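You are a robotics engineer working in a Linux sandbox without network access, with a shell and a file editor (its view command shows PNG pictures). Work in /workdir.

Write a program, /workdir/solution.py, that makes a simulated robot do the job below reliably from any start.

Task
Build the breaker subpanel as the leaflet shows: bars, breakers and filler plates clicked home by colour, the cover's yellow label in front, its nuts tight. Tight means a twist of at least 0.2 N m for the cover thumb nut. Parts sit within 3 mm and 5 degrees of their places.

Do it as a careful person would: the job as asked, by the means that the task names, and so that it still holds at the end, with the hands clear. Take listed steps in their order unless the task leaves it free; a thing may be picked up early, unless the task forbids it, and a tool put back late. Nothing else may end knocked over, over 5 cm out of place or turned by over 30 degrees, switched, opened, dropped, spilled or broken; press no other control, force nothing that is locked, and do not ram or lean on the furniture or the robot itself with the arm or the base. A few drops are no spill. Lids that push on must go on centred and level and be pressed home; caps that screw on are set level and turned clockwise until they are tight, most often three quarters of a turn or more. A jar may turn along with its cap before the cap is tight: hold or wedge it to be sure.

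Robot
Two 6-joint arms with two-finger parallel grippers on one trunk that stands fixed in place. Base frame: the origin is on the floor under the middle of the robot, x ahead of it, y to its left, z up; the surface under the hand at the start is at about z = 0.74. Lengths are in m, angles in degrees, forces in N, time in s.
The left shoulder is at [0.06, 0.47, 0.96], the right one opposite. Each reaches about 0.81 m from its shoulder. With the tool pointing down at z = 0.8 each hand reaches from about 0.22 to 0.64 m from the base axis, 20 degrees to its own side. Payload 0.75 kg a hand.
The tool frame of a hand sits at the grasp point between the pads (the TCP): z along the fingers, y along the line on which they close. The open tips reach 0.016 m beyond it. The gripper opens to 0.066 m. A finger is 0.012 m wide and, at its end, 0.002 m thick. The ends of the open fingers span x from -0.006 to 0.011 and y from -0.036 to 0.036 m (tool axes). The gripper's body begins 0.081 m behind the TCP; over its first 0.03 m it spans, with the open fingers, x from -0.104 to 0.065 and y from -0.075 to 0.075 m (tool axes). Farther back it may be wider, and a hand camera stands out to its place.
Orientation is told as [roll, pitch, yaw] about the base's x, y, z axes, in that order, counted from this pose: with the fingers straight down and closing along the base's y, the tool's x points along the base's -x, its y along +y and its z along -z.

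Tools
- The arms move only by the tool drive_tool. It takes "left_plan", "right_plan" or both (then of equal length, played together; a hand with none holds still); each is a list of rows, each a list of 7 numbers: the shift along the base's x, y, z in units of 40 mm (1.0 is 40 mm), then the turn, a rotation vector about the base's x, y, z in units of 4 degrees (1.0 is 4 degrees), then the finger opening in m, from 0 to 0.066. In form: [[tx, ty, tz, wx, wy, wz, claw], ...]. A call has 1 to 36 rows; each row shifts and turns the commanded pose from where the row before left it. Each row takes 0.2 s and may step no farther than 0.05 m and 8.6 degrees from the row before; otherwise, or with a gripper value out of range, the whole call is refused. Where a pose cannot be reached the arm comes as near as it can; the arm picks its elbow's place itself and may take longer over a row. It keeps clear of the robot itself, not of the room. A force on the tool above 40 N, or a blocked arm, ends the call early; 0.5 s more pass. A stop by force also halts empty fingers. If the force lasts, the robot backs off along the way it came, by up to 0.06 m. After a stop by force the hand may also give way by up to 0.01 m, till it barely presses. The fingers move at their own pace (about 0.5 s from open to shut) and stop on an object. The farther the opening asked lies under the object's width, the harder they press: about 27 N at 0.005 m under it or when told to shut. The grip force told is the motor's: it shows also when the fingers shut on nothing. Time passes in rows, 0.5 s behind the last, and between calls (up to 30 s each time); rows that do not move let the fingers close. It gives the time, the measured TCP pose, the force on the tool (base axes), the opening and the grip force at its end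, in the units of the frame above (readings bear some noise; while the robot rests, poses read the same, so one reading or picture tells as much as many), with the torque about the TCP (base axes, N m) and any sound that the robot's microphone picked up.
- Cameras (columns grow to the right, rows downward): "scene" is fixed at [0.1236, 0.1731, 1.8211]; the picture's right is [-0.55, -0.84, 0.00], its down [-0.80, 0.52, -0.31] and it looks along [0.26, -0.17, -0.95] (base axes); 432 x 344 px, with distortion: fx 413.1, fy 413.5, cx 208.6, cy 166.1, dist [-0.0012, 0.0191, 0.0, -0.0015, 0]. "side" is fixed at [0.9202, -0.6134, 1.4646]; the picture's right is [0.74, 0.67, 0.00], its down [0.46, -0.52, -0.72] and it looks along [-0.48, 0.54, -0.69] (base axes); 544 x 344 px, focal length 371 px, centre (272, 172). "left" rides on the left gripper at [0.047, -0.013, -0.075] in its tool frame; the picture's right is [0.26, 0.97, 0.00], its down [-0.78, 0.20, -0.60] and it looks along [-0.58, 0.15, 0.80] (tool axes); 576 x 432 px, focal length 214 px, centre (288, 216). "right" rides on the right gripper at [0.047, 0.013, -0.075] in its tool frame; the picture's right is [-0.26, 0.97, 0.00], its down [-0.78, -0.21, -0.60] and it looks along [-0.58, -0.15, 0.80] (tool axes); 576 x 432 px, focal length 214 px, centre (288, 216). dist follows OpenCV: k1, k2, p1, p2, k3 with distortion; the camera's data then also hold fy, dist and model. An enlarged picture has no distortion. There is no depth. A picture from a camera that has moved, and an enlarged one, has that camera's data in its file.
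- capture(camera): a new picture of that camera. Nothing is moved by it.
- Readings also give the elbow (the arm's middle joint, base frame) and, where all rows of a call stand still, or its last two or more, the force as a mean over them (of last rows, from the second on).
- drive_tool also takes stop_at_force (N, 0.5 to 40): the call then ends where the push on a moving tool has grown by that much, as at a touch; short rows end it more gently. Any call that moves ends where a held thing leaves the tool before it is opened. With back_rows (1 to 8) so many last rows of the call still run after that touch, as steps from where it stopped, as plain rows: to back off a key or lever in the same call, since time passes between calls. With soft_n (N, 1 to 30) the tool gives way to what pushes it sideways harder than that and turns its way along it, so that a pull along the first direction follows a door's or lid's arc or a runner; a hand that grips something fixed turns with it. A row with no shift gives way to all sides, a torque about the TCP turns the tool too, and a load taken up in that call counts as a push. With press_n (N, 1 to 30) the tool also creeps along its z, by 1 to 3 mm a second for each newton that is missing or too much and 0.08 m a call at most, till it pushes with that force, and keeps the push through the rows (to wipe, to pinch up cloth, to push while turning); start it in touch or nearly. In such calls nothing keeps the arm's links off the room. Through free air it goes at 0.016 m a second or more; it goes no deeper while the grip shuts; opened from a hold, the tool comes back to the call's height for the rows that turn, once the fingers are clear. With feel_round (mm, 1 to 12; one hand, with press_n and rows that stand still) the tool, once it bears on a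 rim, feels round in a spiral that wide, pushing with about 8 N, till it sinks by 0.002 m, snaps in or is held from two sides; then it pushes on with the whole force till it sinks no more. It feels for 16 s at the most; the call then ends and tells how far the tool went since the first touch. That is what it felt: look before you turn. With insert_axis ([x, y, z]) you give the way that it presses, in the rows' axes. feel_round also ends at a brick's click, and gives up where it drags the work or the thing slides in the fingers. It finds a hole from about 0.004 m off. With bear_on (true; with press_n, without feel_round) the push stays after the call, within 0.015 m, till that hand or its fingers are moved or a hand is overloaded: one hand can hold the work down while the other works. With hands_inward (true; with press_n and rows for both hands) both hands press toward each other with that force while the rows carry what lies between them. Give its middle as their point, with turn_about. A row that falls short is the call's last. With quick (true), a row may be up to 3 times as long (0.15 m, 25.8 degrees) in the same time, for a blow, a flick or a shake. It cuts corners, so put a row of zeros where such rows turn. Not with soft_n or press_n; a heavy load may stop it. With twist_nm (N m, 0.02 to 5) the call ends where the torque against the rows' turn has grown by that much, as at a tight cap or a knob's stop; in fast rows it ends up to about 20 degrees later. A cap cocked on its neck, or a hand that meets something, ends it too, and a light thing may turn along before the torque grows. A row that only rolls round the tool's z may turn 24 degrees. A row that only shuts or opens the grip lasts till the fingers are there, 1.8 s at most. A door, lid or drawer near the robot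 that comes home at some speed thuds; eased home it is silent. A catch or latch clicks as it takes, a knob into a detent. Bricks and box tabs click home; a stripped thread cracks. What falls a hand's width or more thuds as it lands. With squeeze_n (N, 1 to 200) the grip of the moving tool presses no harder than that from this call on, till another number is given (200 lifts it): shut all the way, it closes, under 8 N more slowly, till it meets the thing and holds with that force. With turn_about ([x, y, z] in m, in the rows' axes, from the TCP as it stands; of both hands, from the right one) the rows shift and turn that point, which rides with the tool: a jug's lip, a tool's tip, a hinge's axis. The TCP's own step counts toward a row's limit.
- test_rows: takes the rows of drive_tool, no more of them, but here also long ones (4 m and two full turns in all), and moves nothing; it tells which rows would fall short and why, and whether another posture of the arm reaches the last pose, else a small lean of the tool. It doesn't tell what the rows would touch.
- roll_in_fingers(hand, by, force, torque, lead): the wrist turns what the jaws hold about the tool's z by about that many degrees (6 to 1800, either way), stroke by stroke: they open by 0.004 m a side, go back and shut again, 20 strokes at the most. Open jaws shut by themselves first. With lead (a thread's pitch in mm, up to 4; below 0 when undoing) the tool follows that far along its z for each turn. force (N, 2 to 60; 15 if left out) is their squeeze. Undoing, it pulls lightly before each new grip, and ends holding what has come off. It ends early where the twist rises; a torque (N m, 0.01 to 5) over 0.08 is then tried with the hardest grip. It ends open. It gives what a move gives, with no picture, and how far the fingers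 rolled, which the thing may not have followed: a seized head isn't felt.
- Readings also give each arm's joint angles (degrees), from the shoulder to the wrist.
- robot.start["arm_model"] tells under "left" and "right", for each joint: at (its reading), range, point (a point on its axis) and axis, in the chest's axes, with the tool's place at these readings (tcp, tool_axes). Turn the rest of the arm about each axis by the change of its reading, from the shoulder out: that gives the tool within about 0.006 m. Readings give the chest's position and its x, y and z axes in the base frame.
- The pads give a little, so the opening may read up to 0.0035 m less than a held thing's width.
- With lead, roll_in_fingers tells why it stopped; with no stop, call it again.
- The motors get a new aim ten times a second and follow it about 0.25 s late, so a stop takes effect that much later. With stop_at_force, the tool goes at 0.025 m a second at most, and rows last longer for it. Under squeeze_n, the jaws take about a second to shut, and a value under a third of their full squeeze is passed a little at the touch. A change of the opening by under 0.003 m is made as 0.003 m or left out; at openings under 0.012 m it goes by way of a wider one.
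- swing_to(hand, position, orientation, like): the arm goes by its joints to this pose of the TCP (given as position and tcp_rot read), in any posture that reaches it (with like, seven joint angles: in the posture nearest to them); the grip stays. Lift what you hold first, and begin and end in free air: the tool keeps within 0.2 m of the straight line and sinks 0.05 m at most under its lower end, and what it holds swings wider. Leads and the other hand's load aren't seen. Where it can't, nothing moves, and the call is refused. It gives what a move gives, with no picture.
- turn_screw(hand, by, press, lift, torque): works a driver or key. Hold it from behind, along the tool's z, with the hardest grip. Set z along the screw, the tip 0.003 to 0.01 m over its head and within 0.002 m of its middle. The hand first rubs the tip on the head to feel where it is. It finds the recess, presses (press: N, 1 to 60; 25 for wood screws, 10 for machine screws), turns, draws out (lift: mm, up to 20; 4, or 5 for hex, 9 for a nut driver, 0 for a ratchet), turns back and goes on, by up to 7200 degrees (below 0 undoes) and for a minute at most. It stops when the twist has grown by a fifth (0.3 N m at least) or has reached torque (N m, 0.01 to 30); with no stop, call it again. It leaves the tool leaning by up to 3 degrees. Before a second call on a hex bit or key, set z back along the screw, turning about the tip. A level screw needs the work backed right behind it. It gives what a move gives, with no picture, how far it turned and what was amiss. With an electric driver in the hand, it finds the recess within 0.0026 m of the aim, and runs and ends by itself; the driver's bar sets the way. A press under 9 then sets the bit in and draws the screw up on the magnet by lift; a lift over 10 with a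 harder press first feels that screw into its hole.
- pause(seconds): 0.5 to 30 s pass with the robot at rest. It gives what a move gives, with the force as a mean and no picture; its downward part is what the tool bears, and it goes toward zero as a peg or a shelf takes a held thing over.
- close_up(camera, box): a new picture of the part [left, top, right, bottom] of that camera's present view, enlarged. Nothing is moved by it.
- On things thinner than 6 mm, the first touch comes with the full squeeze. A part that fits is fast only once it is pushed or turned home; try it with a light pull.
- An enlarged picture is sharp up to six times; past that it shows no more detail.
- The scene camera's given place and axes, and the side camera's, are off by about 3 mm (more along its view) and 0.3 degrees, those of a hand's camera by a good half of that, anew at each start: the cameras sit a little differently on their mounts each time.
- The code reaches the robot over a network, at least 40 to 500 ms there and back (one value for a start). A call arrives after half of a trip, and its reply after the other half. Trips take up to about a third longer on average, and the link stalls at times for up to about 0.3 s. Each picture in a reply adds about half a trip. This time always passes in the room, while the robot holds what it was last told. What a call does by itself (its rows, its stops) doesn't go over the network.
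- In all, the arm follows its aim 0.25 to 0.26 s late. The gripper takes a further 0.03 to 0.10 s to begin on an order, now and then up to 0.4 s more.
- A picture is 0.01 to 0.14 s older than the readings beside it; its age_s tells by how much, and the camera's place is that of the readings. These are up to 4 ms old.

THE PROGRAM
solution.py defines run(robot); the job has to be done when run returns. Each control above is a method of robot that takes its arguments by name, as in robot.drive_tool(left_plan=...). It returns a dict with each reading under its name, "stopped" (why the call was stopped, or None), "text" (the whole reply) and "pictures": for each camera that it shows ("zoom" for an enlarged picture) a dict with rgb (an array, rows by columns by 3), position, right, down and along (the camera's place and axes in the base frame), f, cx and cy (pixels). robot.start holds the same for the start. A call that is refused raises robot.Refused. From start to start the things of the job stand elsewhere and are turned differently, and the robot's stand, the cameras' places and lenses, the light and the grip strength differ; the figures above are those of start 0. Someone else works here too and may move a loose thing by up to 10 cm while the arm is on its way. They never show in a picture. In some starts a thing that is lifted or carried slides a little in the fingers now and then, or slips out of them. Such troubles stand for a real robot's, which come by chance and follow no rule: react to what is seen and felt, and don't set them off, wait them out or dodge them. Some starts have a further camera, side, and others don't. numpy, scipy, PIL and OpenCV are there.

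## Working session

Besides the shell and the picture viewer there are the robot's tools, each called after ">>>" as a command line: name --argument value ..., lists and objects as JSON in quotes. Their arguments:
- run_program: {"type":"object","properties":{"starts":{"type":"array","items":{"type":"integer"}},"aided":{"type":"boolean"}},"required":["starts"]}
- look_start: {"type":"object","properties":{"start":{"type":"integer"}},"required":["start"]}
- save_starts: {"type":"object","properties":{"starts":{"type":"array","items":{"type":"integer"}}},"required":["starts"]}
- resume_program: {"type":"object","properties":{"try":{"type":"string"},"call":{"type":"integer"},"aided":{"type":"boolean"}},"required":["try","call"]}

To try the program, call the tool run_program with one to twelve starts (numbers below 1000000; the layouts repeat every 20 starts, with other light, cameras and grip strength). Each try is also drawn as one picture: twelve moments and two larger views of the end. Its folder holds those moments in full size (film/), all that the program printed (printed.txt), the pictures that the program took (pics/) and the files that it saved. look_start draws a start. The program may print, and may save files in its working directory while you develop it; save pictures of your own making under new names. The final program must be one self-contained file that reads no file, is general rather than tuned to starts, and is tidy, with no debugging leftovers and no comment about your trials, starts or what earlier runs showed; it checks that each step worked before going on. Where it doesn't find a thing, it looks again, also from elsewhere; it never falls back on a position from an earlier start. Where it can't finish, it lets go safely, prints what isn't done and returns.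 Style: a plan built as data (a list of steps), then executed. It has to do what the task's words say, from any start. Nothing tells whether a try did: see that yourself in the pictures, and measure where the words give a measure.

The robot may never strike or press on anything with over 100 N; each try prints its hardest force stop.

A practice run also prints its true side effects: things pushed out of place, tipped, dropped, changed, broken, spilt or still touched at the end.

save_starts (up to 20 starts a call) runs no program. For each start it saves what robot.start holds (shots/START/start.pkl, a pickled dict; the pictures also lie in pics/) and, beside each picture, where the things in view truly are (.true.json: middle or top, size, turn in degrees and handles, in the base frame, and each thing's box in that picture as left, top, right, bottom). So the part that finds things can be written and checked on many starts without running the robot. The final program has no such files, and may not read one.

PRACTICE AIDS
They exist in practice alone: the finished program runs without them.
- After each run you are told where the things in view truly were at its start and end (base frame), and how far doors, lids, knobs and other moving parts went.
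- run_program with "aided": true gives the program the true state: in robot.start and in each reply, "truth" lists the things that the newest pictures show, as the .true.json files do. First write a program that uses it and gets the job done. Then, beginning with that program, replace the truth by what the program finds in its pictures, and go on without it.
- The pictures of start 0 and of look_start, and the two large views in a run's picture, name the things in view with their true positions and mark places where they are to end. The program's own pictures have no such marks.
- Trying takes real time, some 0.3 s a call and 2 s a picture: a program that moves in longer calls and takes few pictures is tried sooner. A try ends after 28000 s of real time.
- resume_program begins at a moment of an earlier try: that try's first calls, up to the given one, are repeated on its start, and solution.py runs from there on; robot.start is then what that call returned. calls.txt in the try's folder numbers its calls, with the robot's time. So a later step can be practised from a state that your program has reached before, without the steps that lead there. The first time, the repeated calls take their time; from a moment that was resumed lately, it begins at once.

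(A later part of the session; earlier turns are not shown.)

```bash
cd /workdir; cat src/h_plan.py
```

```text
# ---------------------------------------------------------------- grasps, and routes from one grasp to the next

REACH, FULL_REACH, CARRY = 0.596, 0.603, 0.092
LEANS, TILTS = (-50, -40, -25, -10, 0, 10, 20, 30, 35, 40, 45, 50, 55, 60), (-20, -12, 12, 20)


@cache
def gripper_points(opening):
    """Points on the gripper in the tool's frame: on the fingers' ends, and on the rest."""
    def shell(corners, steps):
        low, high = corners.reshape(2, 4, 3)
        rings = low + np.linspace(0, 1, steps[0])[:, None, None] * (high - low)
        shares = np.linspace(0, 1, steps[1], endpoint=False)[:, None, None, None]
        return (rings + shares * (np.roll(rings, -1, 1) - rings)).reshape(-1, 3)
    fingers = np.vstack([shell(solid.corners, (11, 4) if k % 3 == 0 else (3, 4)) for k, solid in enumerate(finger_model(opening))])
    body = [block((-28, 32), (-76, 76), (-111, -81), BLACK), block((32, 66), (-28, 28), (-97, -70), BLACK),
            block((-105, -28), (-27, 27), (-150, -100), BLACK), block((-30, 45), (-35, 35), (-215, -111), BLACK)]
    ends = fingers[:, 2] > -0.02
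    return fingers[ends], np.vstack([fingers[~ends], *[shell(solid.corners, (2, 7)) for solid in body]])


class Relief:
    """The height of everything on the bench, millimetre by millimetre, widened by three margins."""
    CORNER, SHAPE, MARGINS = np.array([-0.6, -0.8]), (1000, 1600), (2, 4, 8)

    def __init__(self, parts, base):
        heights = np.full(self.SHAPE, -BOARD_THICK * MM, np.float32)
        stand = block((-300, 205), (-620, 620), (0, 835), BLACK)
        leaflet = block((190, 400), (-400, 400), (0, 260), BLACK)
        pairs = placed([*BOX, *BENCH, leaflet], np.eye(4)) + solids_of(parts) + [(stand, base)]
        for corners in sorted((apply(T, solid.corners) for solid, T in pairs), key=lambda c: c[:, 2].max()):
            cv2.fillConvexPoly(heights, cv2.convexHull(self.cells(corners)[:, ::-1].copy()), float(corners[:, 2].max()))
        self.heights = heights
        self.widened = [cv2.dilate(heights, cv2.getStructuringElement(cv2.MORPH_ELLIPSE, (2 * m + 1,) * 2)) for m in self.MARGINS]

    def cells(self, points):
        return np.rint((points[:, :2] - self.CORNER) / MM).astype(np.int32)

    def under(self, points, heights):
        return heights[tuple(np.clip(self.cells(points), 0, np.array(self.SHAPE) - 1).T)]

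    def room(self, points, margin):
        return (points[:, 2] - self.under(points, self.widened[margin])).min()

    def crowding(self, T, opening):
        """The cost of having the gripper here: none with room to spare, infinite if it would touch something."""
        ends, rest = [apply(T, points) for points in gripper_points(opening)]
        if self.room(ends, 0) < 0.5 * MM or self.room(rest, 1) < 4 * MM:
            return np.inf
        return 1.5 * (self.room(ends, 1) < 0.5 * MM) + 1.5 * (self.room(rest, 2) < 8 * MM)


class Grasp:
    """A tool pose in a part's frame: the tips lie `depth` past a point, closing along one axis and leaning about it.

    Next to a wall the hand may take the part with a sideways `tilt`; the part then turns square to the pads.
    """

    def __init__(self, point, closing, down, lean, depth, width, cost, spare, tilt=0):
        self.T, self.taking = [pose(np.array(point) * MM, np.stack([np.cross(closing, down), closing, down], 1)
                                    @ turn(X, angle) @ turn(Y, -lean)) @ pose(Z * depth * MM - TIP) for angle in (0, tilt)]
        self.point, self.cost, self.tilt = point, cost + abs(tilt), abs(tilt)
        self.width, self.opening, self.release = width, min(width + spare, WIDEST), width + 6


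@cache
def grasps(kind):
    def family(point, closing, down, depth, width, cost=0.0, leans=LEANS, spare=13, tilts=(0,)):
        return [Grasp(point, closing, down, lean, depth, width, cost, spare, tilt) for lean in leans for tilt in tilts]

    def both_ways(point, closing, *rest, **more):
        return family(point, closing, *rest, **more) + family(point, -closing, *rest, **more)

    erecting = (-70, -60, -50, -45, -40, -30, 30, 40, 45, 50, 60, 70)
    if kind == "breaker":
        across = [g for s in BOTH for angle, width in ((14, 13.4), (34, 14.3))
                  for g in family((0, 0, 66), turn(Z, angle * s) @ Y, -Z, 4, width, 5, LEANS[7:])]
        return (family((0, 0, 66), Y, -Z, 4, 12) + across + family((0, 0, 52.5), X, -Z, 4, 43.4, 1, erecting + (0, 15))
                + [g for s in BOTH for g in both_ways((13 * s, 3, 29), Z, -Y, 5, 57.6, 4, leans=(0, 25))])
    if kind == "main":
        return (family((0, 0, 66), Y, -Z, 4, 38.1) + family((0, 0, 52.5), X, -Z, 4, 43.4, 1, erecting + (0, 15))
                + [g for s in BOTH for g in both_ways((13 * s, 15, 29), Z, -Y, 5, 57.6, 4, leans=(0, 25))])
    if kind == "bar":
        return (family((0, 0, 10.5), Y, -Z, 1, 12.3) + [g for s in BOTH for g in family((30 * s, 0, 10.5), Y, -Z, 1, 12.3, 6, (0,), 8)]
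                + [g for x in (-35, 0, 35) for g in both_ways((x, 0, 8), Z, -Y, 1, 16.3, 0, (-20, 0, 20), 9)]
                + family((0, 0, 10.5), Y, -Z, 1, 12.3, 0, (-20, 0, 20), 8, TILTS)
                + both_ways((0, 0, 8), Z, -Y, 1, 16.3, 0, (-20, 0, 20), 8, TILTS))
    if kind == "nut":
        return family((0, 0, 10), Y, -Z, 4, 25.6, leans=LEANS[4:])
    if kind == "filler":
        return family((0, 0, 26.3), Y, -Z, 4, 11.8) + family((0, 0, 26), X, -Z, 4, 31.4, 3)
    if kind == "cover":
        return both_ways((0, 0, 1), X, -Z, 6, 39.2, spare=9)
    return family((0, 0, 12), Y, -Z, 4, 11.7)


@cache
def symmetries(kind):
    return [pose(axes=turn(Z, angle)) for angle in range(0, 360, {"cover": 360, "rib": 180, "nut": 15}.get(kind, 180))]


def strain(hand, T, reach=REACH):
    """How awkward a tool pose is for the arm: infinite if it can't take it."""
    stretch = hand.stretch(T)
    if stretch > reach or T[2, 2] > -0.3:
        return np.inf
    q, limits = hand.inverse(T), hand.chain.limits
    spare = np.degrees(np.minimum(q - limits[:, 0], limits[:, 1] - q)).min()
    if spare < 2.3 or q[4] < 0.3:
        return np.inf
    return np.sum(np.square([max(stretch - 0.55, 0) / 0.02, max(8 - spare, 0) / 4, degrees_apart(T[:3, 2], -Z) / 29,
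                             q[3] / 1.6, q[5] / 2.5]))


def lifted(part, T):
    """How far a part at this pose must rise to pass over everything."""
    return Z * max(CARRY - apply(T, part.corners)[:, 2].min(), 0.04)


class Stop:
    """A pose that a part passes on its route: on the bench, or in the air between a `giver` and the other hand."""

    def __init__(self, part, T, relief, cost=0.0, giver=None):
        self.part, self.T, self.relief, self.cost, self.giver = part, T, relief, cost, giver
        self.rise, self.known = lifted(part, T), {}

    def suits(self, hand, grasp, putting):
        """A bar is given by one end from its side, and taken by the middle from its top."""
        if not self.giver:
            return True
        if putting:
            return hand is self.giver and grasp.T[1, 2] < -0.9 and abs(grasp.point[0]) > 0
        return hand is not self.giver and grasp.T[2, 2] < -0.97 and grasp.point[0] == 0

    def best(self, hand, grasp, putting):
        """The cost of holding the part here with this grasp, and the best of its equal poses for that."""
        key = hand, grasp, putting
            self.known[key] = np.inf, None
            for S in symmetries(self.part.kind) if self.suits(*key) else ():
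                tool = self.T @ S @ (grasp.T if putting else grasp.taking)
                cost = strain(hand, tool)
                if cost < self.known[key][0] and strain(hand, shifted(tool, self.rise), FULL_REACH) < np.inf:
                    openings = grasp.width + 2, grasp.release if putting else grasp.opening
                    cost += self.cost + max(self.relief.crowding(tool, opening) for opening in openings)
                    if cost < self.known[key][0]:
                        self.known[key] = cost, self.T @ S


# One hand takes the part at one pose and puts it at another, which is one of the equal poses of a stop.
Hop = namedtuple("Hop", "hand grasp start end stop")


def free_stops(part, relief):
    """Poses on free stretches of the board, between the arms and near the part, for setting it down on the way."""
    spots = []
    for x in (-0.19, -0.175, -0.16, -0.145, -0.12, -0.06, 0.0):
        for y in np.arange(-0.44, 0.37, 0.04):
            stops = []
            for rest, period in rests(part.kind, part.colour)[:1 if part.upright else 2]:
                corners = apply(rest, part.corners)
                low, high = corners.min(0), corners.max(0)
                foot = np.stack(np.meshgrid(*np.linspace(low, high, 9).T[:2], 0), -1).reshape(-1, 3) - (low + high) / 2
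                for yaw in range(0, period, 30):
                    spot = pose((x, y, 0), turn(Z, yaw))
                    free = relief.under(apply(spot, foot), relief.widened[2]).max() < MM
                    if free and relief.under(apply(spot, foot * 0.6), relief.heights).min() > -MM:
                        T = spot @ shifted(rest, -(low + high) / 2 * [1, 1, 0])
                        stops.append(Stop(part, T, relief, 3 * np.linalg.norm(spot[:2, 3] - part.middle[:2])))
            if stops:
                spots.append((np.array([x, y]), stops))
    chosen = []
    for centre, count in (((-0.17, 0.0), 10), (part.middle[:2], 18)):
        for place, stops in sorted(spots, key=lambda spot: np.linalg.norm(spot[0] - centre)):
            if len(chosen) < count and all(np.linalg.norm(place - other) > 0.029 for other, _ in chosen):
                chosen.append((place, stops))
    return [stop for _, stops in chosen for stop in stops]


def meetings(part, hands, relief):
    """Poses in front of the box at which a lying bar, rolled half way up, can pass from hand to hand."""
    return [Stop(part, pose((-0.17, y, 0.11), turn(Z, facing + yaw) @ turn(X, 45)), relief, 0, giver)
            for giver, facing in zip(hands, (0, 180)) for y in (-0.08, 0, 0.08) for yaw in (-25, 0, 25)
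            if part.kind == "bar" and not part.upright]


def turned(nut, yaw):
    return pose(nut.T[:3, 3], turn(Z, yaw))


def stroke(hand, nut, relief):
    """How well this hand turns the nut, with the grasp and the run of headings (clockwise) that serve best."""
    runs = [(-np.inf, None, [])]
    for grasp in grasps("nut"):
        run, last = [], None
        for yaw in np.arange(720, 0, -7.5):
            T = turned(nut, yaw) @ grasp.T
            q = hand.inverse(T)
            able = strain(hand, T) + relief.crowding(T, grasp.opening) < np.inf
            run = run + [yaw] if able and run and np.abs(q - last).max() < 0.5 else [yaw] * int(able)
            last = q
            if len(run) > 2:
                runs.append((min(len(run) * 7.5, 240) - degrees_apart(T[:3, 2], -Z), grasp, run))
    worth, grasp, run = max(runs, key=lambda way: way[0] + len(way[2]) / 1000)
    spare = max(len(run) - 33, 0) // 2
    return worth, hand, grasp, run[spare:len(run) - spare]


HOP_COST = 9.0


def route(start, ends, hands, most):
    """The cost of the cheapest route of at most so many hops from a stop to one of the ends, and its first hop."""
    part, relief = start.part, start.relief
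    options = [(hand, grasp) for hand in hands for grasp in grasps(part.kind)]
    reached, stops, best = [(0.0, start, None)], None, (np.inf, None)
    for hops in range(1, most + 1):
        holding = []
        for hand, grasp in options:
            cost, T, first = min(((sum_ + stop.best(hand, grasp, False)[0], stop.best(hand, grasp, False)[1], first)
                                  for sum_, stop, first in reached), key=lambda way: way[0], default=(np.inf, None, None))
            if cost < np.inf:
                holding.append((cost + HOP_COST + grasp.cost + hand.shunned[grasp], hand, grasp, T, first))
        for (cost, hand, grasp, T, first), end in product(holding, ends):
            more, there = end.best(hand, grasp, True)
            if cost + 2 * more < best[0] and not (end.T[2, 3] > 0 and grasp.point[0]):
                best = cost + 2 * more, first or Hop(hand, grasp, T, there, end)
        if hops == most or not holding or best[0] < min(way[0] for way in holding) + HOP_COST + 8:
            break
        stops, reached = stops or free_stops(part, relief) + meetings(part, hands, relief), []
        for stop in stops:
            cost, hand, grasp, T, first = min(holding, key=lambda way: way[0] + stop.best(way[1], way[2], True)[0])
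            more, there = stop.best(hand, grasp, True)
            if more < np.inf:
                reached.append((cost + more, stop, first or Hop(hand, grasp, T, there, stop)))
    return best
```

```bash
cd /workdir; sed -n 1,290p src/i_job.py
```

```text
# ---------------------------------------------------------------- the plan

Step = namedtuple("Step", "action kind colour place")


def seat(x, y, z):
    return pose(np.array([x, y, z]) * MM)


PLAN = [
    Step("click", "bar", "white", seat(0, HOLDER, HOLDER_FLOOR + 1)),
    Step("click", "bar", "green", seat(0, -HOLDER, HOLDER_FLOOR + 1)),
    Step("click", "main", "yellow", seat(ROW, 2.5 * PITCH, PAN + 1)),
    *[Step("click", "breaker", colour, seat(ROW, (1 - k) * PITCH, PAN + 1))
      for k, colour in enumerate(["red", "red", "green", "blue"])],
    *[Step("click", "breaker", colour, seat(-ROW, (3 - k) * PITCH, PAN + 1))
      for k, colour in enumerate(["blue", "red", "blue", "green", "red", "blue"])],
    Step("lay", "cover", "steel", seat(0, 0, RIM)),
    *[Step(action, "nut", "silver", seat(i * STUD[0], j * STUD[1], RIM + SHEET))
      for i in BOTH for j in BOTH for action in ("start", "tighten")],
    *[Step("click", "filler", "orange", seat(i * ROW, -3 * PITCH, RIM + SHEET - 4)) for i in (1, -1)],
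]

# How high over its seat a part first meets its guides, and how far it keeps off its neighbour till then (mm).
ENTRY = {"bar": (6, 0), "main": (10, 0), "breaker": (10, 5), "cover": (17, 0), "nut": (14.5, 0), "filler": (6, 4)}
CALIBRATION = [((-0.14, 0.06, 0.16), 5, -20), ((-0.06, 0.12, 0.15), 25, -80), ((-0.1, 0.03, 0.15), 35, 5)]
WEIGHTS = {"cover": 4.0}
PUSHES = (4, 8, 12, 15, 18, 21, 24, 27, 30, 30)
THREAD, THREAD_TURNS, BEARING_TWIST = 0.8, 6, 0.15


# ---------------------------------------------------------------- the job

class Setback(Exception):
    """Something has gone wrong that a new look may mend."""


def leaning(place, lean, towards):
    """A tool pose whose fingers point down, tilted by `lean` towards a heading."""
    return pose(place, turn(Z, towards) @ turn(Y, -lean) @ DOWN)


def resting(part):
    """How far the pose of a part at rest may be off."""
    return freedom([3, 3, 1], [0.4, 0.4, 0 if part.kind == "nut" else 3])


def spiral(radius):
    """Level offsets that wind out to this radius in two turns, and end in the middle again."""
    return [turn(Z, 45 * k) @ X * radius * (k % 17) / 16 for k in range(1, 18)]


class Job:
    def __init__(self, robot):
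        self.overview = Overview(robot, "scene")
        self.hands = [Hand(robot, side, self.overview.base) for side in ("left", "right")]
        self.parts, self.refuted, self.parked, self.taught = [], [], set(), set()
        self.wanted = [(step.kind, step.colour) for step in PLAN if step.action != "tighten"]

    # ------------------------------------------------ knowing where things are

    def relief(self, without=None):
        return Relief([part for part in self.parts if part is not without], self.overview.base)

    def fingers(self):
        return [pair for hand in self.hands for pair in placed(finger_model(hand.width), hand.tool)]

    def landmarks(self, without=None):
        return BOX + [solid.moved(T) for solid, T in solids_of(p for p in self.parts if p.home and p is not without)]

    def scenery(self, without):
        return placed(BOX + BENCH, np.eye(4)) + self.fingers() + solids_of(p for p in self.parts if p is not without)

    def park(self, hand):
        if hand not in self.parked:
            outward = 55 if hand.side == "left" else -55
            place = hand.chain.shoulder + turn(Z, outward) @ X * 0.24 + Z * 0.06
            hand.travel(hand.root @ leaning(place, 0, outward), self.relief())
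            self.parked.add(hand)

    def begin(self):
        for hand in self.hands:
            self.park(hand)
        if not self.overview.find_box():
            return False
        for hand in self.hands:
            hand.base = self.overview.base
        self.take_stock()
        return True

    def take_stock(self):
        """Checks with the fixed camera that the loose parts are where they were, and finds those that are not."""
        for hand in self.hands:
            self.park(hand)
        if self.parts:
            slid = self.overview.follow(self.landmarks())
            for hand in self.hands:
                hand.unsettle(max(slid / MM, 1))
            if slid > 3 * MM:
                self.taught.clear()
        views = self.overview.tiles()
        known = [part for part in self.parts if part.home or still_there(views, part, self.parts)]
        missing = list((Counter(self.wanted) - Counter((part.kind, part.colour) for part in known)).elements())
        self.parts = known + survey(views, missing, known, self.refuted)
        keep_stock(self, views, known, missing)  #dev
        note("stock: searched", missing[:3], len(missing), "have", len(self.parts), [(str(p), bool(p.upright), p.middle / MM) for p in self.parts[len(known):]][:3])  #dev

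    def lose(self, part, reason):
        """Forgets a part that is not where it was thought to be, and gives the setback."""
        self.parts.remove(part)
        self.refuted.append(part)
        return Setback(reason)

    def other(self, hand):
        return self.hands[hand is self.hands[0]]

    def call(self, hand):
        """Gets the other arm out of the way. At its first call, the hand learns its offsets from looks at the box."""
        self.park(self.other(hand))
        self.parked.discard(hand)
        if hand not in self.taught:
            mirror, hand.opening, sights = 1 if hand.side == "left" else -1, WIDEST, 0
            for place, lean, towards in CALIBRATION * 2:
                T = leaning(np.multiply(place, (1, mirror, 1)), lean, towards * mirror)
                while hand.stretch(T) > 0.575:
                    T = shifted(T, unit(apply(hand.root, hand.chain.shoulder) - T[:3, 3]) * [0.01, 0.01, 0])
                hand.travel(T, self.relief())
                sights += self.look(hand)[1]
                if sights == len(CALIBRATION):
                    self.taught.add(hand)
                    return
            raise Setback(f"the {hand.side} hand does not see the box")

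    def look(self, hand, part=None, held=None):
        """A picture from the hand, placed by the box and what is fitted in it; and whether that was seen well."""
        if held is not None:
            part.T = hand.tool @ held
        view = hand.picture()
        others = placed(BENCH, np.eye(4)) + self.fingers() + solids_of(p for p in self.parts if not p.home or p is part)
        placed_well = hand.register(view, self.landmarks(part), others)
        keep(view, hand, self.parts, part)  #dev
        return view, placed_well

    def sight(self, hand, part, free):
        """Looks at a part that lies still, and corrects its pose. Tells whether it is about where it was thought."""
        view, _ = self.look(hand)
        found = fit([view], part.solids, part.T, free, self.scenery(part), part.middle, 4)
        likeness = resemblance(view, Part(part.kind, part.colour, found.T), self.scenery(part))
        note("sight", part, "share %.2f n %d like %.2f" % (found.share, found.count, likeness), gap(part.T, found.T)[:3] / MM, np.degrees(gap(part.T, found.T)[3:]))  #dev
        keep(None, hand, [Part(part.kind, part.colour, found.T)], None); truly(hand, part)  #dev
        if found.share + likeness < 0.85 or found.count < 12:
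            return False
        part.T = found.T
        return True

    def in_hand(self, hand, part, held):
        """Looks at the part between the fingers and gives its pose in the tool's frame."""
        view, placed_well = self.look(hand, part, held)
        if over_box(part.middle) and not placed_well:
            hand.unsettle(8)
            view, placed_well = self.look(hand, part, held)
            if not placed_well:
                raise Setback("the box is not where it was")
        for shift, degrees in ((1.5, 3), (4, 9)):
            found = fit([view], part.solids, hand.tool @ held, freedom(shift, degrees), self.scenery(part),
                        apply(hand.tool, TIP), 4)
            g = gap(hand.tool @ held, found.T)  #dev
            note("in hand share %.2f n %d" % (found.share, found.count), g[:3] / MM, np.degrees(g[3:]), "at", found.T[:3, 3] / MM, np.degrees(rotvec(found.T)), "w %.1f" % hand.width)  #dev
            keep(None, hand, [Part(part.kind, part.colour, found.T)], None); truly(hand, part)  #dev
            if found.share > 0.4:
                return inv(hand.tool) @ found.T
        return held

    # ------------------------------------------------ moving parts

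    def way(self, part, goal, most, giver=None):
        relief = self.relief(part)
        return route(Stop(part, part.T, relief, giver=giver), [Stop(part, goal, relief)], self.hands, most)

    def choose(self, step):
        """The part for this step that is easiest to bring there, and the first hop of its route."""
        spare = self.spare(step)
        spare.sort(key=lambda part: (not part.upright, np.linalg.norm(part.middle[:2] - (-0.17, 0))))
        ways = [(*self.way(part, step.place, 1), part) for part in spare]
        for part in spare:
            if min(way[0] for way in ways) > (26 if part is spare[0] else 1000):
                ways.append((*self.way(part, step.place, 4), part))
        cost, hop, part = min(ways, key=lambda way: way[0])
        if hop is None:
            raise Setback("no hand gets to it")
        note("\nHOP", part, "UL"[not part.upright], "cost %.0f" % cost, hop.hand.side, "w", hop.grasp.width, "lean %.0f %.0f" % tuple(degrees_apart((T @ hop.grasp.T)[:3, 2], -Z) for T in (hop.start, hop.end)), hop.start[:3, 3] / MM, hop.end[:3, 3] / MM, "t", hop.hand.reading["clock"])  #dev
        return part, hop

    def spare(self, step):
        parts = [part for part in self.parts if not part.home and (part.kind, part.colour) == (step.kind, step.colour)]
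        if not parts:
            raise Setback("it is not to be seen")
        return parts

    def grasp(self, part, hop):
        """Shuts the fingers on the part, and gives its pose in the tool's frame."""
        hand, grasp = hop.hand, hop.grasp
        held = inv(grasp.T) @ grasp.taking @ inv(hand.tool) @ part.T
        hand.grip(0)
        note("gripped %.1f" % hand.width, "expected", grasp.width)  #dev
        if not -3.5 < hand.width - grasp.width < 1.6 + grasp.tilt / 10:
            hand.grip(grasp.opening)
            raise Setback("the fingers have missed it")
        held[1, 3] = inv(grasp.T)[1, 3]
        hand.burden = WEIGHTS.get(part.kind, 0.0)
        return held

    def fetch(self, part, hop):
        """Takes the part up, and gives its pose in the tool's frame."""
        hand, grasp, part.T = hop.hand, hop.grasp, hop.start
        if hop.stop.giver and self.other(hand) not in self.taught:
            self.call(self.other(hand))
        self.call(hand)
        hand.opening, rise = grasp.opening, lifted(part, hop.start)
        hand.travel(shifted(part.T @ grasp.taking, rise), self.relief())
        hand.glide(shifted(part.T @ grasp.taking, Z * 0.028))
        if not self.sight(hand, part, resting(part)):
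            raise self.lose(part, "it is not where it was")
        if not hand.land(part.T @ grasp.taking, 1.8 * MM):
            raise Setback("the fingers do not get to it")
        held = self.grasp(part, hop)
        hand.glide(shifted(hand.tool, rise))
        self.check_grip(part, hop, held)
        return held

    def check_grip(self, part, hop, held):
        part.T = hop.hand.tool @ held
        if hop.hand.width < hop.grasp.width - 4:
            note("slip at", part.T[:3, 3] / MM)  #dev
            raise self.lose(part, "it has slipped out")

    def bring(self, part, hop, held, above):
        """Carries the part to a pose above its destination and looks how it sits in the fingers."""
        hand, level = hop.hand, above[2, 3] - hop.end[2, 3]
        hover = shifted(above, lifted(part, hop.end) - Z * level) @ inv(held)
        hand.travel(hover, self.relief(part), apply(held, part.corners))
        self.check_grip(part, hop, held)
        hand.glide(above @ inv(held))
        self.check_grip(part, hop, held)
        return self.in_hand(hand, part, held)

    def leave(self, hand, opening):
        hand.burden = 0.0
        hand.ease()
        hand.grip(opening)
        hand.glide(shifted(hand.tool, Z * 0.028), step=0.01)

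    def rise(self, hand):
        height = apply(hand.tool, TIP)[2]
        if height < CARRY:
            hand.glide(shifted(hand.tool, Z * (CARRY + 0.01 - height)))

    def set_down(self, part, hop, held):
        hand = hop.hand
        held = self.bring(part, hop, held, shifted(hop.end, Z * 0.02))
        hand.glide(shifted(hop.end, -Z * MM) @ inv(held), step=0.007, free=False)
        note("set", gap(hop.end, hand.tool @ held)[:3] / MM)  #dev
        self.leave(hand, hop.grasp.release)
        part.T = hop.end
        if not self.sight(hand, part, resting(part)):
            raise Setback("it does not stand as it was put")

    def put_aside(self, part, hop, held):
        """Sets a part down that can't go where it should."""
        stops = [Stop(part, hop.start, self.relief(part))] if part.kind == "cover" else free_stops(part, self.relief(part))
        _, end = min((stop.best(hop.hand, hop.grasp, True) for stop in stops), key=lambda way: way[0])
        hop.hand.glide(shifted(hop.hand.tool, lifted(part, hop.hand.tool @ held)))
        self.set_down(part, hop._replace(end=hop.start if end is None else end), held)

    def hand_over(self, part, hop, held, goal):
        """Passes a lying bar to the other hand, which takes it from its top. Gives that hand's hop and hold."""
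        giver = hop.hand
        giver.travel(hop.end @ inv(held), self.relief(part), apply(held, part.corners))
        self.check_grip(part, hop, held)
        held = self.in_hand(giver, part, held)
        part.T = giver.tool @ held
        onward = self.way(part, goal, 3, giver)[1]
        if onward is None:
            raise Setback("the other hand does not get to it")
        taker, grasp, part.T = onward.hand, onward.grasp, onward.start
        note("OVER", taker.side, "lean %.0f" % degrees_apart(grasp.T[:3, 2], -Z), onward.end[:3, 3] / MM, np.degrees(giver.joints), np.degrees(taker.inverse(part.T @ grasp.T)))  #dev
        self.parked.discard(taker)
        taker.opening = grasp.width + 18
```

```bash
cd /workdir; sed -n 290,540p src/i_job.py; cat devtools.py dev1.py build.py lib5.py lg.sh
```

```text
        taker.opening = grasp.width + 18
        taker.travel(part.T @ grasp.T @ pose(-Z * 0.06), self.relief(part))
        taker.glide(part.T @ grasp.T @ pose(-Z * 0.025))
        self.sight(taker, part, freedom(2, 2))
        taker.glide(part.T @ grasp.T)
        note("taker off", gap(part.T @ grasp.T, taker.tool)[:3] / MM)  #dev
        try:
            held = self.grasp(part, onward)
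        except Setback:
            taker.glide(taker.tool @ pose(-Z * 0.06))
            self.park(taker)
            raise
        giver.grip(hop.grasp.width + 14)
        giver.glide(giver.tool @ pose(-Z * 0.06))
        self.park(giver)
        return onward, held

    def move(self, part, hop, goal, finish=None):
        """Makes one hop towards the goal. If it fails with the part still in the fingers, the part is set down."""
        hop.hand.shunned[hop.grasp] += 3
        held = self.fetch(part, hop)
        try:
            if hop.stop.giver:
                hop, held = self.hand_over(part, hop, held, goal)
            (finish if hop.stop.T is goal else self.set_down)(part, hop, held)
        except Setback:
            if hop.hand.opening == 0 and hop.hand.width > hop.grasp.width - 4:
                self.put_aside(part, hop, held)
            raise
        hop.hand.shunned[hop.grasp] = 0
        self.rise(hop.hand)

    # ------------------------------------------------ fitting parts

    def insert(self, part, hop, held):
        """Lowers the part into its guides. Gives its pose in the tool's frame."""
        hand, goal = hop.hand, hop.end
        entry, aside = np.array(ENTRY[part.kind]) * MM
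        above = shifted(goal, (0, -aside, entry + 0.018))
        held = self.bring(part, hop, held, above)
        for attempt in range(4):
            hand.land(shifted(goal, Z * (entry + 3 * MM)) @ inv(held), 2 * MM)
            hand.glide(shifted(goal, -Z * 2 * MM) @ inv(held), step=0.005, free=False)
            note("lowered", gap(goal, hand.tool @ held)[:3] / MM, np.degrees(gap(goal, hand.tool @ held)[3:]))  #dev
            if (hand.tool @ held)[2, 3] - goal[2, 3] > entry - 3 * MM:
                hand.glide(*[shifted(goal, offset - Z * 2 * MM) @ inv(held) for offset in spiral(3 * MM)], free=False)
                note("wiggled", gap(goal, hand.tool @ held)[:3] / MM)  #dev
            self.check_grip(part, hop, held)
            if part.T[2, 3] - goal[2, 3] < entry - 3 * MM:
                return held
            hand.glide(above @ inv(held))
            hand.regain_track()
            held = self.in_hand(hand, part, held)
        raise Setback("it does not go in")

    def press_home(self, part, hop, held):
        hand = hop.hand
        hand.sounds = ""
        for attempt in range(2):
            held = self.insert(part, hop, held)
            if hand.press(apply(hand.tool, TIP), PUSHES):
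                break
            hand.ease()
            hand.glide(shifted(hand.tool, lifted(part, hop.end)))
        else:
            raise Setback("it does not click home")
        part.T = hand.tool @ held
        self.leave(hand, hop.grasp.release)
        self.sight(hand, part, freedom(2, 2))
        note("RESULT", part, gap(hop.end, part.T)[:3] / MM, np.degrees(gap(hop.end, part.T)[3:]))  #dev
        part.home, part.T = True, hop.end

    def set_on_stud(self, part, hop, held):
        self.insert(part, hop, held)
        if part.T[2, 3] - hop.end[2, 3] < 2.5 * MM:
            raise Setback("it has missed its stud")
        self.leave(hop.hand, hop.grasp.release)
        part.T = shifted(hop.end, Z * THREAD * THREAD_TURNS * MM)
        if not self.sight(hop.hand, part, freedom(2, [2, 2, 0])):
            raise self.lose(part, "it has not stayed on its stud")
        note("RESULT", part, gap(hop.end, part.T)[:3] / MM, np.degrees(gap(hop.end, part.T)[3:]))  #dev
        part.home, part.T = True, shifted(hop.end, Z * THREAD * THREAD_TURNS * MM)

    def perch(self, cover):
        """The hop that lays the cover on the breakers' toggles, where both hands reach its ribs."""
        relief = self.relief(cover)
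        ends = [Stop(cover, seat(-33, y, PAN + 69.4), relief, -y / 20) for y in (0, -15, -30, -40, -48)]
        hop = route(Stop(cover, cover.T, relief), ends, self.hands, 1)[1]
        if hop is None:
            raise Setback("no hand gets to it")
        note("\nHOP cover", hop.hand.side, "lean %.0f" % degrees_apart(hop.grasp.T[:3, 2], -Z), hop.end[:3, 3] / MM, hop.hand.reading["clock"])  #dev
        return hop

    def take_ribs(self, cover, goal):
        """Brings both hands down astride the cover's ribs. Gives each one's pose in the cover's frame."""
        holds = {}
        for hand, side in zip(self.hands, (1, -1)):
            if hand not in self.taught:
                self.call(hand)
            options = [seat(0, side * RIB, 0) @ grasp.T for grasp in grasps("rib")]
            holds[hand] = min(options, key=lambda T: strain(hand, shifted(cover.T @ T, Z * 0.03)) + strain(hand, goal @ T))
        for hand, hold in holds.items():
            self.parked.discard(hand)
            hand.opening = 28
            hand.travel(shifted(cover.T @ hold, Z * 0.03), self.relief())
            if not self.sight(hand, cover, freedom(2, [1.5, 1.5, 1])):
                raise self.lose(cover, "it is not where it was")
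        for hand, hold in holds.items():
            if not hand.land(cover.T @ hold, 2 * MM):
                raise Setback("the fingers do not get to it")
        return holds

    def carry(self, cover, held, *poses, step=0.006):
        """Both hands carry the cover through these poses. Gives the height at which its higher end then is."""
        path = waypoints([cover.T, *poses], step)
        drive({hand: hand.ahead(eased([hand.inverse(T @ inv(held[hand])) for T in path]), False) for hand in held})
        note("carried", [gap(poses[-1], hand.tool @ held[hand])[:3] / MM for hand in held], [hand.width for hand in held])  #dev
        if min(hand.width for hand in held) < 8:
            cover.T = between(*[hand.tool @ held[hand] for hand in held], 0.5)
            raise self.lose(cover, "it has slipped out")
        cover.T = poses[-1]
        return max(apply(hand.tool @ held[hand], Y * side * RIB * MM)[2] for hand, side in zip(held, (1, -1)))

    def lower_cover(self, cover, goal):
        """Both hands take the cover by its ribs and lower it over the studs and the breakers."""
        holds = self.take_ribs(cover, goal)
        held = {hand: inv(hand.tool) @ cover.T for hand in holds}
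        above, low, seated = shifted(goal, Z * 0.036), shifted(goal, -Z * 3 * MM), goal[2, 3] + 5 * MM
        for hand in holds:
            hand.grip(0)
            hand.burden, held[hand][1, 3] = WEIGHTS["cover"] / 2, inv(holds[hand])[1, 3]
        try:
            for attempt in range(3):
                self.carry(cover, held, shifted(cover.T, Z * (above[2, 3] - cover.T[2, 3])), above)
                for hand in held:
                    held[hand] = self.in_hand(hand, cover, held[hand])
                cover.T = above
                if (self.carry(cover, held, low, step=0.004) < seated
                        or self.carry(cover, held, *[shifted(low, offset) for offset in spiral(4 * MM)]) < seated):
                    break
            cover.T = between(*[hand.tool @ held[hand] for hand in held], 0.5)
        finally:
            for hand in held:
                hand.burden = 0.0
                hand.ease()
                hand.grip(28)
        seen = []
        for hand in held:
            hand.glide(shifted(hand.tool, Z * 0.04))
            seen.append(self.sight(hand, cover, freedom(2, 1)))
            note("RESULT", cover, gap(goal, cover.T)[:3] / MM, np.degrees(gap(goal, cover.T)[3:]))  #dev
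        if any(seen) and np.abs(apply(cover.T, cover.corners) - apply(goal, cover.corners)).max() < 5 * MM:
            cover.home, cover.T = True, goal

    def come_to_nut(self, hand, nut, goal, grasp, yaw):
        """Looks how high the nut sits on its stud, and brings the open fingers down round it."""
        hand.opening = grasp.width + 9
        hand.travel(shifted(turned(nut, yaw) @ grasp.T, Z * 0.028), self.relief())
        self.sight(hand, nut, freedom([0.7, 0.7, 1.5], 0))
        note("nut at", gap(goal, nut.T)[:3] / MM)  #dev
        nut.T = shifted(goal, Z * np.clip(nut.T[2, 3] - goal[2, 3], 0, THREAD * THREAD_TURNS * MM))
        if not hand.land(turned(nut, yaw) @ grasp.T, 1.8 * MM):
            raise Setback("the fingers do not get to it")

    def wind(self, hand, nut, grasp, yaws, twist):
        """Turns the nut through these headings, and goes back open. Tells whether the twist has ended that early."""
        path = [turned(nut, yaw) @ grasp.T for yaw in yaws]
        hand.regain_track()
        hand.grip(0)
        gripped = hand.width > grasp.width - 3.5
        done = gripped and hand.glide(*path[1:], free=False, twist_nm=twist)
        stop = hand.reading["stopped"]
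        note("wind", twist, done, (apply(hand.tool, TIP) - apply(path[-1], TIP)) / MM, "w %.1f" % hand.width, hand.reading[hand.side + "_wrist_torque"][2], hand.reading["clock"])  #dev
        hand.grip(grasp.width + 9)
        if done:
            hand.glide(*path[-2::-1], free=False)
        elif not gripped or "torque" not in stop:
            raise Setback("the fingers have lost it")
        return not done

    # ------------------------------------------------ the plan's actions: each tells whether its step is done

    def click(self, step):
        part, hop = self.choose(step)
        self.move(part, hop, step.place, self.press_home)
        return part.home

    def start(self, step):
        part, hop = self.choose(step)
        self.move(part, hop, step.place, self.set_on_stud)
        return part.home

    def lay(self, step):
        cover = self.spare(step)[0]
        if not over_box(cover.middle):
            self.move(cover, self.perch(cover), step.place)
        self.lower_cover(cover, step.place)
        return cover.home

    def tighten(self, step):
        """Runs the nut down till it bears, then pulls it up till the fingers slip, which takes about 0.3 N m."""
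        goal = step.place
        nut = min(self.parts, key=lambda part: np.linalg.norm(part.T[:3, 3] - goal[:3, 3]))
        _, hand, grasp, yaws = max((stroke(hand, nut, self.relief(nut)) for hand in self.hands), key=lambda way: way[0])
        note("\nSTROKE", hand.side, yaws[0] - yaws[-1], "lean %.0f" % degrees_apart(grasp.T[:3, 2], -Z))  #dev
        self.call(hand)
        self.come_to_nut(hand, nut, goal, grasp, yaws[0])
        turns = (yaws[0] - yaws[-1]) / 360
        for _ in range(int(1.3 * THREAD_TURNS / turns) + 1):
            if self.wind(hand, nut, grasp, yaws, BEARING_TWIST):
                break
            nut.T = shifted(nut.T, -Z * min(turns * THREAD * MM, nut.T[2, 3] - goal[2, 3]))
        else:
            raise Setback("it does not come to bear")
        self.rise(hand)
        yaws = yaws[max(len(yaws) // 2 - 3, 0):][:7]
        self.come_to_nut(hand, nut, goal, grasp, yaws[0])
        down = nut.T[2, 3] - goal[2, 3] < 2.5 * MM
        for _ in range(2):
            if self.wind(hand, nut, grasp, yaws, 3 * BEARING_TWIST):
                break
        self.rise(hand)
        self.sight(hand, copy(nut), freedom(1, 0))  #dev
        return down

    def do(self, step):
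        """Gets a step done, hop by hop, with a new look after each setback. Tells whether it is done."""
        for attempt in range(14):
            try:
                if getattr(self, step.action)(step):
                    return True
            except Setback as setback:
                print(f"{step.colour} {step.kind}: {setback}; looking again")
                for hand in self.hands:
                    hand.burden = 0.0
                    self.rise(hand)
                self.take_stock()
        return False


def run(robot):
    job = Job(robot)
    steps = list(PLAN)
    if job.begin():
        while steps and job.do(steps[0]):
            del steps[0]
    for hand in job.hands:
        job.park(hand)
    for step in steps:
        print(f"Not done: {step.action} the {step.colour} {step.kind}")


# ---- dev tools
import os,pickle,time,traceback
np.set_printoptions(precision=1,suppress=True,linewidth=220,floatmode='fixed')
cv2.setNumThreads(1)
_print=print
def note(*a):
    with open('log.txt','a') as f: _print(*a,file=f)
def print(*a): note('PRINT',*a);_print(*a)
def startno(): return int(os.getcwd().split('start')[-1])
KEPT=[]
def keep(view,hand,parts,part):
    if view is None:
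        KEPT[-1]['fits']+=[(p.kind,p.colour,p.T) for p in parts]
    else:
        KEPT.append(dict(rgb=view.rgb,f=view.f,centre=view.centre,frame=view.frame,tool=hand.tool,side=hand.side,width=hand.width,error=hand.error.copy(),parts=[(p.kind,p.colour,p.T,p.home) for p in parts],fits=[]));note('   [pic %d t %.0f]'%(len(KEPT)-1,hand.reading['clock']))
    os.makedirs('kept',exist_ok=True);pickle.dump(KEPT[-1],open('kept/%03d.pkl'%(len(KEPT)-1),'wb'))
    if len(KEPT)>1: KEPT[-2]=None
OFF={0:(0,0),6:(0,0),12:(0,0),16:(0,0),4:(0,-.05),9:(0,-.05),14:(0,-.05),17:(0,-.05),18:(0,-.05),3:(.05,0),11:(.05,0),13:(.05,0),5:(.05,-.05),1:(.1,0),19:(.1,0),2:(.05,.05),7:(.05,.05),8:(0,.1),10:(0,.05),15:(.05,.1)}
TRUTH=[]
class Spy:
    def __init__(s,r): s.r=r;s.start=r.start;s.Refused=r.Refused
    def __getattr__(s,n):
        def f(**k):
            a=getattr(s.r,n)(**k)
            if a.get('truth'): TRUTH[:]=a['truth']['things'] if isinstance(a['truth'],dict) else a['truth']
            return a
        return f
def truly(hand,part):
    if TRUTH:
        o=OFF[startno()%20];K=np.array([.49+o[0],.005+o[1],.752])
        t=min(TRUTH,key=lambda t:np.linalg.norm(t.get('centre',9)-K-part.middle))
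        if np.linalg.norm(t['centre']-K-part.middle)<.04: note('      TRUE',t['name'],(t['centre']-K)/MM,'yaw',t['yaw'],'tilt',t['tilt'],'foot %.0f'%((t['foot_top_z'][0]-.752)/MM))

STOCKS=[]
def keep_stock(job,views,known,missing):
    os.makedirs('stock',exist_ok=True);r=job.overview.robot
    T=list(TRUTH);side=None
    if STOCKS and 'side' in r.start['pictures']: side=r.capture(camera='side')['pictures']['side']
    if STOCKS: r.capture(camera='scene');T=list(TRUTH)
    f=lambda ps:[(p.kind,p.colour,p.T,p.home) for p in ps]
    pickle.dump(dict(views=[dict(rgb=v.rgb,f=v.f,centre=v.centre,frame=v.frame) for v in views],side=side,base=job.overview.base,known=f(known),missing=missing,parts=f(job.parts),refuted=f(job.refuted),truth=T),open('stock/%02d.pkl'%len(STOCKS),'wb'))
    note('[stock %d t %.0f]'%(len(STOCKS),job.hands[0].reading['clock']));STOCKS.append(1)
def run(robot):
    s=startno();job=Job(Spy(robot));t0=time.process_time()
    try:
        job.begin();fails=0
        for step in PLAN:
            if step.action=='tighten' and not ok: continue
            ok=job.do(step)
            if not ok:
                print('Not done',step[:3]);fails+=1
                if step.kind=='cover' or fails>1: break
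            pickle.dump([(p.kind,p.colour,p.T,p.home) for p in job.parts],open('parts.pkl','wb'))
        for hand in job.hands: job.park(hand)
    except Exception: print(traceback.format_exc())
    note('END cpu %.0f'%(time.process_time()-t0))
"""build.py [final | devfile]"""
import sys,glob
s=''.join(open(f).read() for f in sorted(glob.glob('/workdir/src/*.py')))
if sys.argv[1:]==['final']: s=''.join(l for l in s.splitlines(True) if not l.rstrip().endswith('#dev'))
else: s+=open('/workdir/devtools.py').read()+''.join(open(f).read() for f in sys.argv[1:])
compile(s,'solution.py','exec');open('/workdir/solution.py','w').write(s);print(len(s.splitlines()),'lines')
import sys,glob,pickle,time
exec(open('/workdir/t20.py').read().split("if __name__")[0])
from PIL import Image
_s=open('/workdir/lib2.py').read();exec(_s[_s.index('def draw'):_s.index('OFF=')])
def mkview(p):
    F=p['frame'];return View(dict(rgb=p['rgb'],f=p['f'],cx=p['centre'][0],cy=p['centre'][1],position=F[:3,3],right=F[:3,0],down=F[:3,1],along=F[:3,2]))
def mkparts(ps):
    out=[]
    for k,c,T,h in ps: p=Part(k,c,T);p.home=h;out.append(p)
    return out
def stock(run,i):
    d=glob.glob('/workdir/runs/'+run)[0];s=int(d.split('start')[-1]);S=pickle.load(open(f'{d}/stock/{i:02d}.pkl','rb'))
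    r=R();r.start=pickle.load(open(f'/workdir/shots/{s%20}/start.pkl','rb'));job=Job(r);job.overview.base=inv(kit(s))
    for h in job.hands: h.base=job.overview.base
    job.parts=mkparts(S['parts']);S['views']=[mkview(v) for v in S['views']];S['known']=mkparts(S['known']);S['refuted']=mkparts(S['refuted']);S['kit']=kit(s)
    return job,S
def hstack(ims):
    h=max(i.shape[0] for i in ims);return np.hstack([np.pad(i,((0,h-i.shape[0]),(0,4),(0,0))) for i in ims])
def crop(views,point,parts=(),half=.11,size=520,scen=()):
    v=min(views,key=lambda v:np.linalg.norm(v.project(point)-v.size/2));c=v.project(point);r=half*v.f/v.depth(point);k=size/(2*r)
    M=np.array([[k,0,-(c[0]-r)*k],[0,k,-(c[1]-r)*k]]);im=cv2.warpAffine(v.rgb,M,(size,size),flags=cv2.INTER_CUBIC)
    for p in parts:
        o=Outline(v,p.solids,p.T,list(scen),1.5)
        for q in (o.pixels-.5)*k+M[:,2]: cv2.circle(im,(int(q[0]),int(q[1])),1,(255,0,255),-1)
    return im
#!/bin/bash
# lg.sh RUN pattern before after [nth]
f=$(ls -d runs/$1)/log.txt
grep -v "look share\|short\|^press [0-9]* .*\]  *$" $f | sed 's/the commanded pose.*//; s/array//g; s/heard.stopped//; s/  */ /g' > /tmp/lg.txt
n=$(grep -n "$2" /tmp/lg.txt | sed -n "${5:-1}p" | cut -d: -f1)
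sed -n "$((n>$3?n-$3:1)),$((n+$4))p" /tmp/lg.txt | cut -c1-${W:-190}
```

```bash
cd /workdir; ls runs | grep 024; grep -h PRINT runs/024*/log.txt | sort | uniq -c; ./lg.sh '024*start104' "PRINT" 14 3
```

```text
024_start101
024_start102
024_start104
024_start105
024_start107
024_start108
024_start110
024_start112
024_start113
024_start115
024_start117
024_start119
      1 PRINT Not done ('click', 'breaker', 'blue')
      2 PRINT Not done ('click', 'breaker', 'red')
      2 PRINT Not done ('start', 'nut', 'silver')
      1 PRINT blue breaker: it does not click home; looking again
      3 PRINT blue breaker: it has slipped out; looking again
     14 PRINT blue breaker: it is not to be seen; looking again
      1 PRINT green bar: it is not where it was; looking again
      1 PRINT green breaker: it is not to be seen; looking again
      1 PRINT orange filler: it does not go in; looking again
      1 PRINT orange filler: it is not where it was; looking again
      1 PRINT red breaker: it does not click home; looking again
     13 PRINT red breaker: it is not to be seen; looking again
      1 PRINT red breaker: it is not where it was; looking again
     14 PRINT red breaker: no hand gets to it; looking again
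     13 PRINT silver nut: it does not go in; looking again
      2 PRINT silver nut: it has not stayed on its stud; looking again
     12 PRINT silver nut: it is not to be seen; looking again
      2 PRINT silver nut: it is not where it was; looking again
      1 PRINT silver nut: the fingers do not get to it; looking again
      1 PRINT steel cover: the fingers do not get to it; looking again
      1 PRINT white bar: it is not where it was; looking again
      1 PRINT yellow main: it has slipped out; looking again
lowered [-0.6 0.6 -0.5] [-0.1 -0.1 0.1]
 snap None []
press 12 [-0.0 0.2 -1.9] [-0.1 0.2 0.1] F [ 2.3 -4.0 14.1] snap 
 [pic 5 t 92]
sight white bar share 0.70 n 43 like 0.62 [ 1.2 -1.0 0.5] [-0.2 -0.5 -0.2]
 TRUE neutral bar [ 0.0 121.0 34.0] yaw 90.0 tilt 0 foot 26
RESULT white bar [ 0.6 -0.3 -1.9] [-0.3 -0.5 -0.0]

HOP green bar U cost 9 right w 12.3 lean 0 0 [-170.0 -44.7 0.0] [ 0.0 -121.0 26.0] t 12.1
 [pic 6 t 108]
 [pic 7 t 113]
 [pic 8 t 119]
 [pic 9 t 127]
sight green bar share 0.00 n 0 like 0.00 [ 0.1 -0.0 0.0] [ 0.0 0.0 -0.0]
PRINT green bar: it is not where it was; looking again
follow 0.79 [ 0.0 -0.1 0.0] [ 0.0 0.0 -0.0]
[stock 1 t 102]
stock: searched [('bar', 'green')] 1 have 20 [('green bar', True, ([-198.1, -88.0, 9.0]))]
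```

```bash
cd /workdir; for s in 110 113 115 119; do echo == $s; grep -n "PRINT" runs/024*start$s/log.txt; done; ./lg.sh '024*start113' "not click" 40 3
```

```text
== 110
304:PRINT green breaker: it is not to be seen; looking again
== 113
177:PRINT red breaker: it does not click home; looking again
807:PRINT orange filler: it is not where it was; looking again
== 115
152:PRINT yellow main: it has slipped out; looking again
271:PRINT blue breaker: it has slipped out; looking again
628:PRINT silver nut: the fingers do not get to it; looking again
== 119
863:PRINT orange filler: it does not go in; looking again
 [pic 18 t 239]
in hand share 0.73 n 110 [2.8 1.6 0.1] [ 0.2 0.3 -0.3] at [42.2 66.8 36.9] [ 1.8 0.0 179.6] w 38.6
 TRUE main breaker [43.0 67.0 72.0] yaw 90.0 tilt 1 foot 36
land [-0.8 2.0 -3.5]
land [-0.8 -0.2 -1.9]
land [ 0.4 -0.4 -0.1]
lowered [ 0.7 -0.2 1.3] [ 0.0 0.0 -0.2]
 snap None []
press 18 [-0.5 1.1 -1.2] [-0.2 0.4 0.5] F [-5.4 5.3 22.9] snap 
 [pic 19 t 256]
sight yellow main share 0.85 n 102 like 0.92 [ 0.3 -0.8 0.2] [ 0.3 -0.5 0.0]
 TRUE main breaker [43.0 65.0 47.0] yaw 90.0 tilt 0 foot 12
RESULT yellow main [-0.0 0.0 0.3] [ 0.2 -0.0 0.3]

HOP red breaker U cost 24 left w 12 lean 50 50 [-154.1 305.0 0.0] [43.0 26.2 12.0] t 256.5
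 [pic 20 t 267]
sight red breaker share 0.75 n 94 like 0.90 [ 0.4 0.3 -0.6] [-0.1 -0.1 -0.3]
 TRUE twenty amp breaker [-154.0 305.0 34.0] yaw -90.0 tilt 0 foot 0
land [1.6 0.9 1.1]
land [ 0.2 -1.3 0.4]
gripped 12.2 expected 12
 [pic 21 t 284]
in hand share 0.63 n 37 [ 6.6 1.5 -0.2] [ 0.5 -3.2 0.1] at [47.6 22.2 40.3] [ 4.2 0.8 -179.7] w 12.2
 TRUE twenty amp breaker [45.0 22.0 76.0] yaw 90.0 tilt 1 foot 41
land [ 0.8 -0.5 3.6]
land [-0.3 0.1 -2.3]
land [-2.6 0.9 -1.0]
lowered [2.7 0.6 4.2] [-0.1 -0.5 -0.1]
 [pic 22 t 309]
in hand share 0.51 n 25 [-1.9 0.4 0.0] [0.1 1.2 0.1] at [40.2 21.5 39.7] [ -2.0 -0.2 -179.9] w 12.2
 TRUE twenty amp breaker [38.0 22.0 78.0] yaw 90.0 tilt 9 foot 37
land [0.1 0.4 1.7]
lowered [ 1.7 -0.1 2.2] [-0.2 -0.3 -0.2]
 [pic 23 t 334]
in hand share 0.77 n 62 [ 1.7 -4.3 2.3] [-6.2 -0.0 -0.2] at [-157.4 194.0 23.7] [ -5.0 -5.5 -90.0] w 12.2
 TRUE twenty amp breaker [-157.0 198.0 59.0] yaw -180.0 tilt 7 foot 20
set [ 1.3 -1.6 0.3]
 [pic 24 t 340]
sight red breaker share 0.82 n 70 like 0.87 [ 0.9 -2.1 -0.7] [-0.1 0.0 -0.8]
 TRUE twenty amp breaker [-159.0 198.0 34.0] yaw 179.0 tilt 0 foot 0
PRINT red breaker: it does not click home; looking again
follow 0.79 [-0.1 0.1 0.0] [0.0 0.0 0.1]
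[stock 1 t 348]
stock: searched [] 0 have 20 []
```

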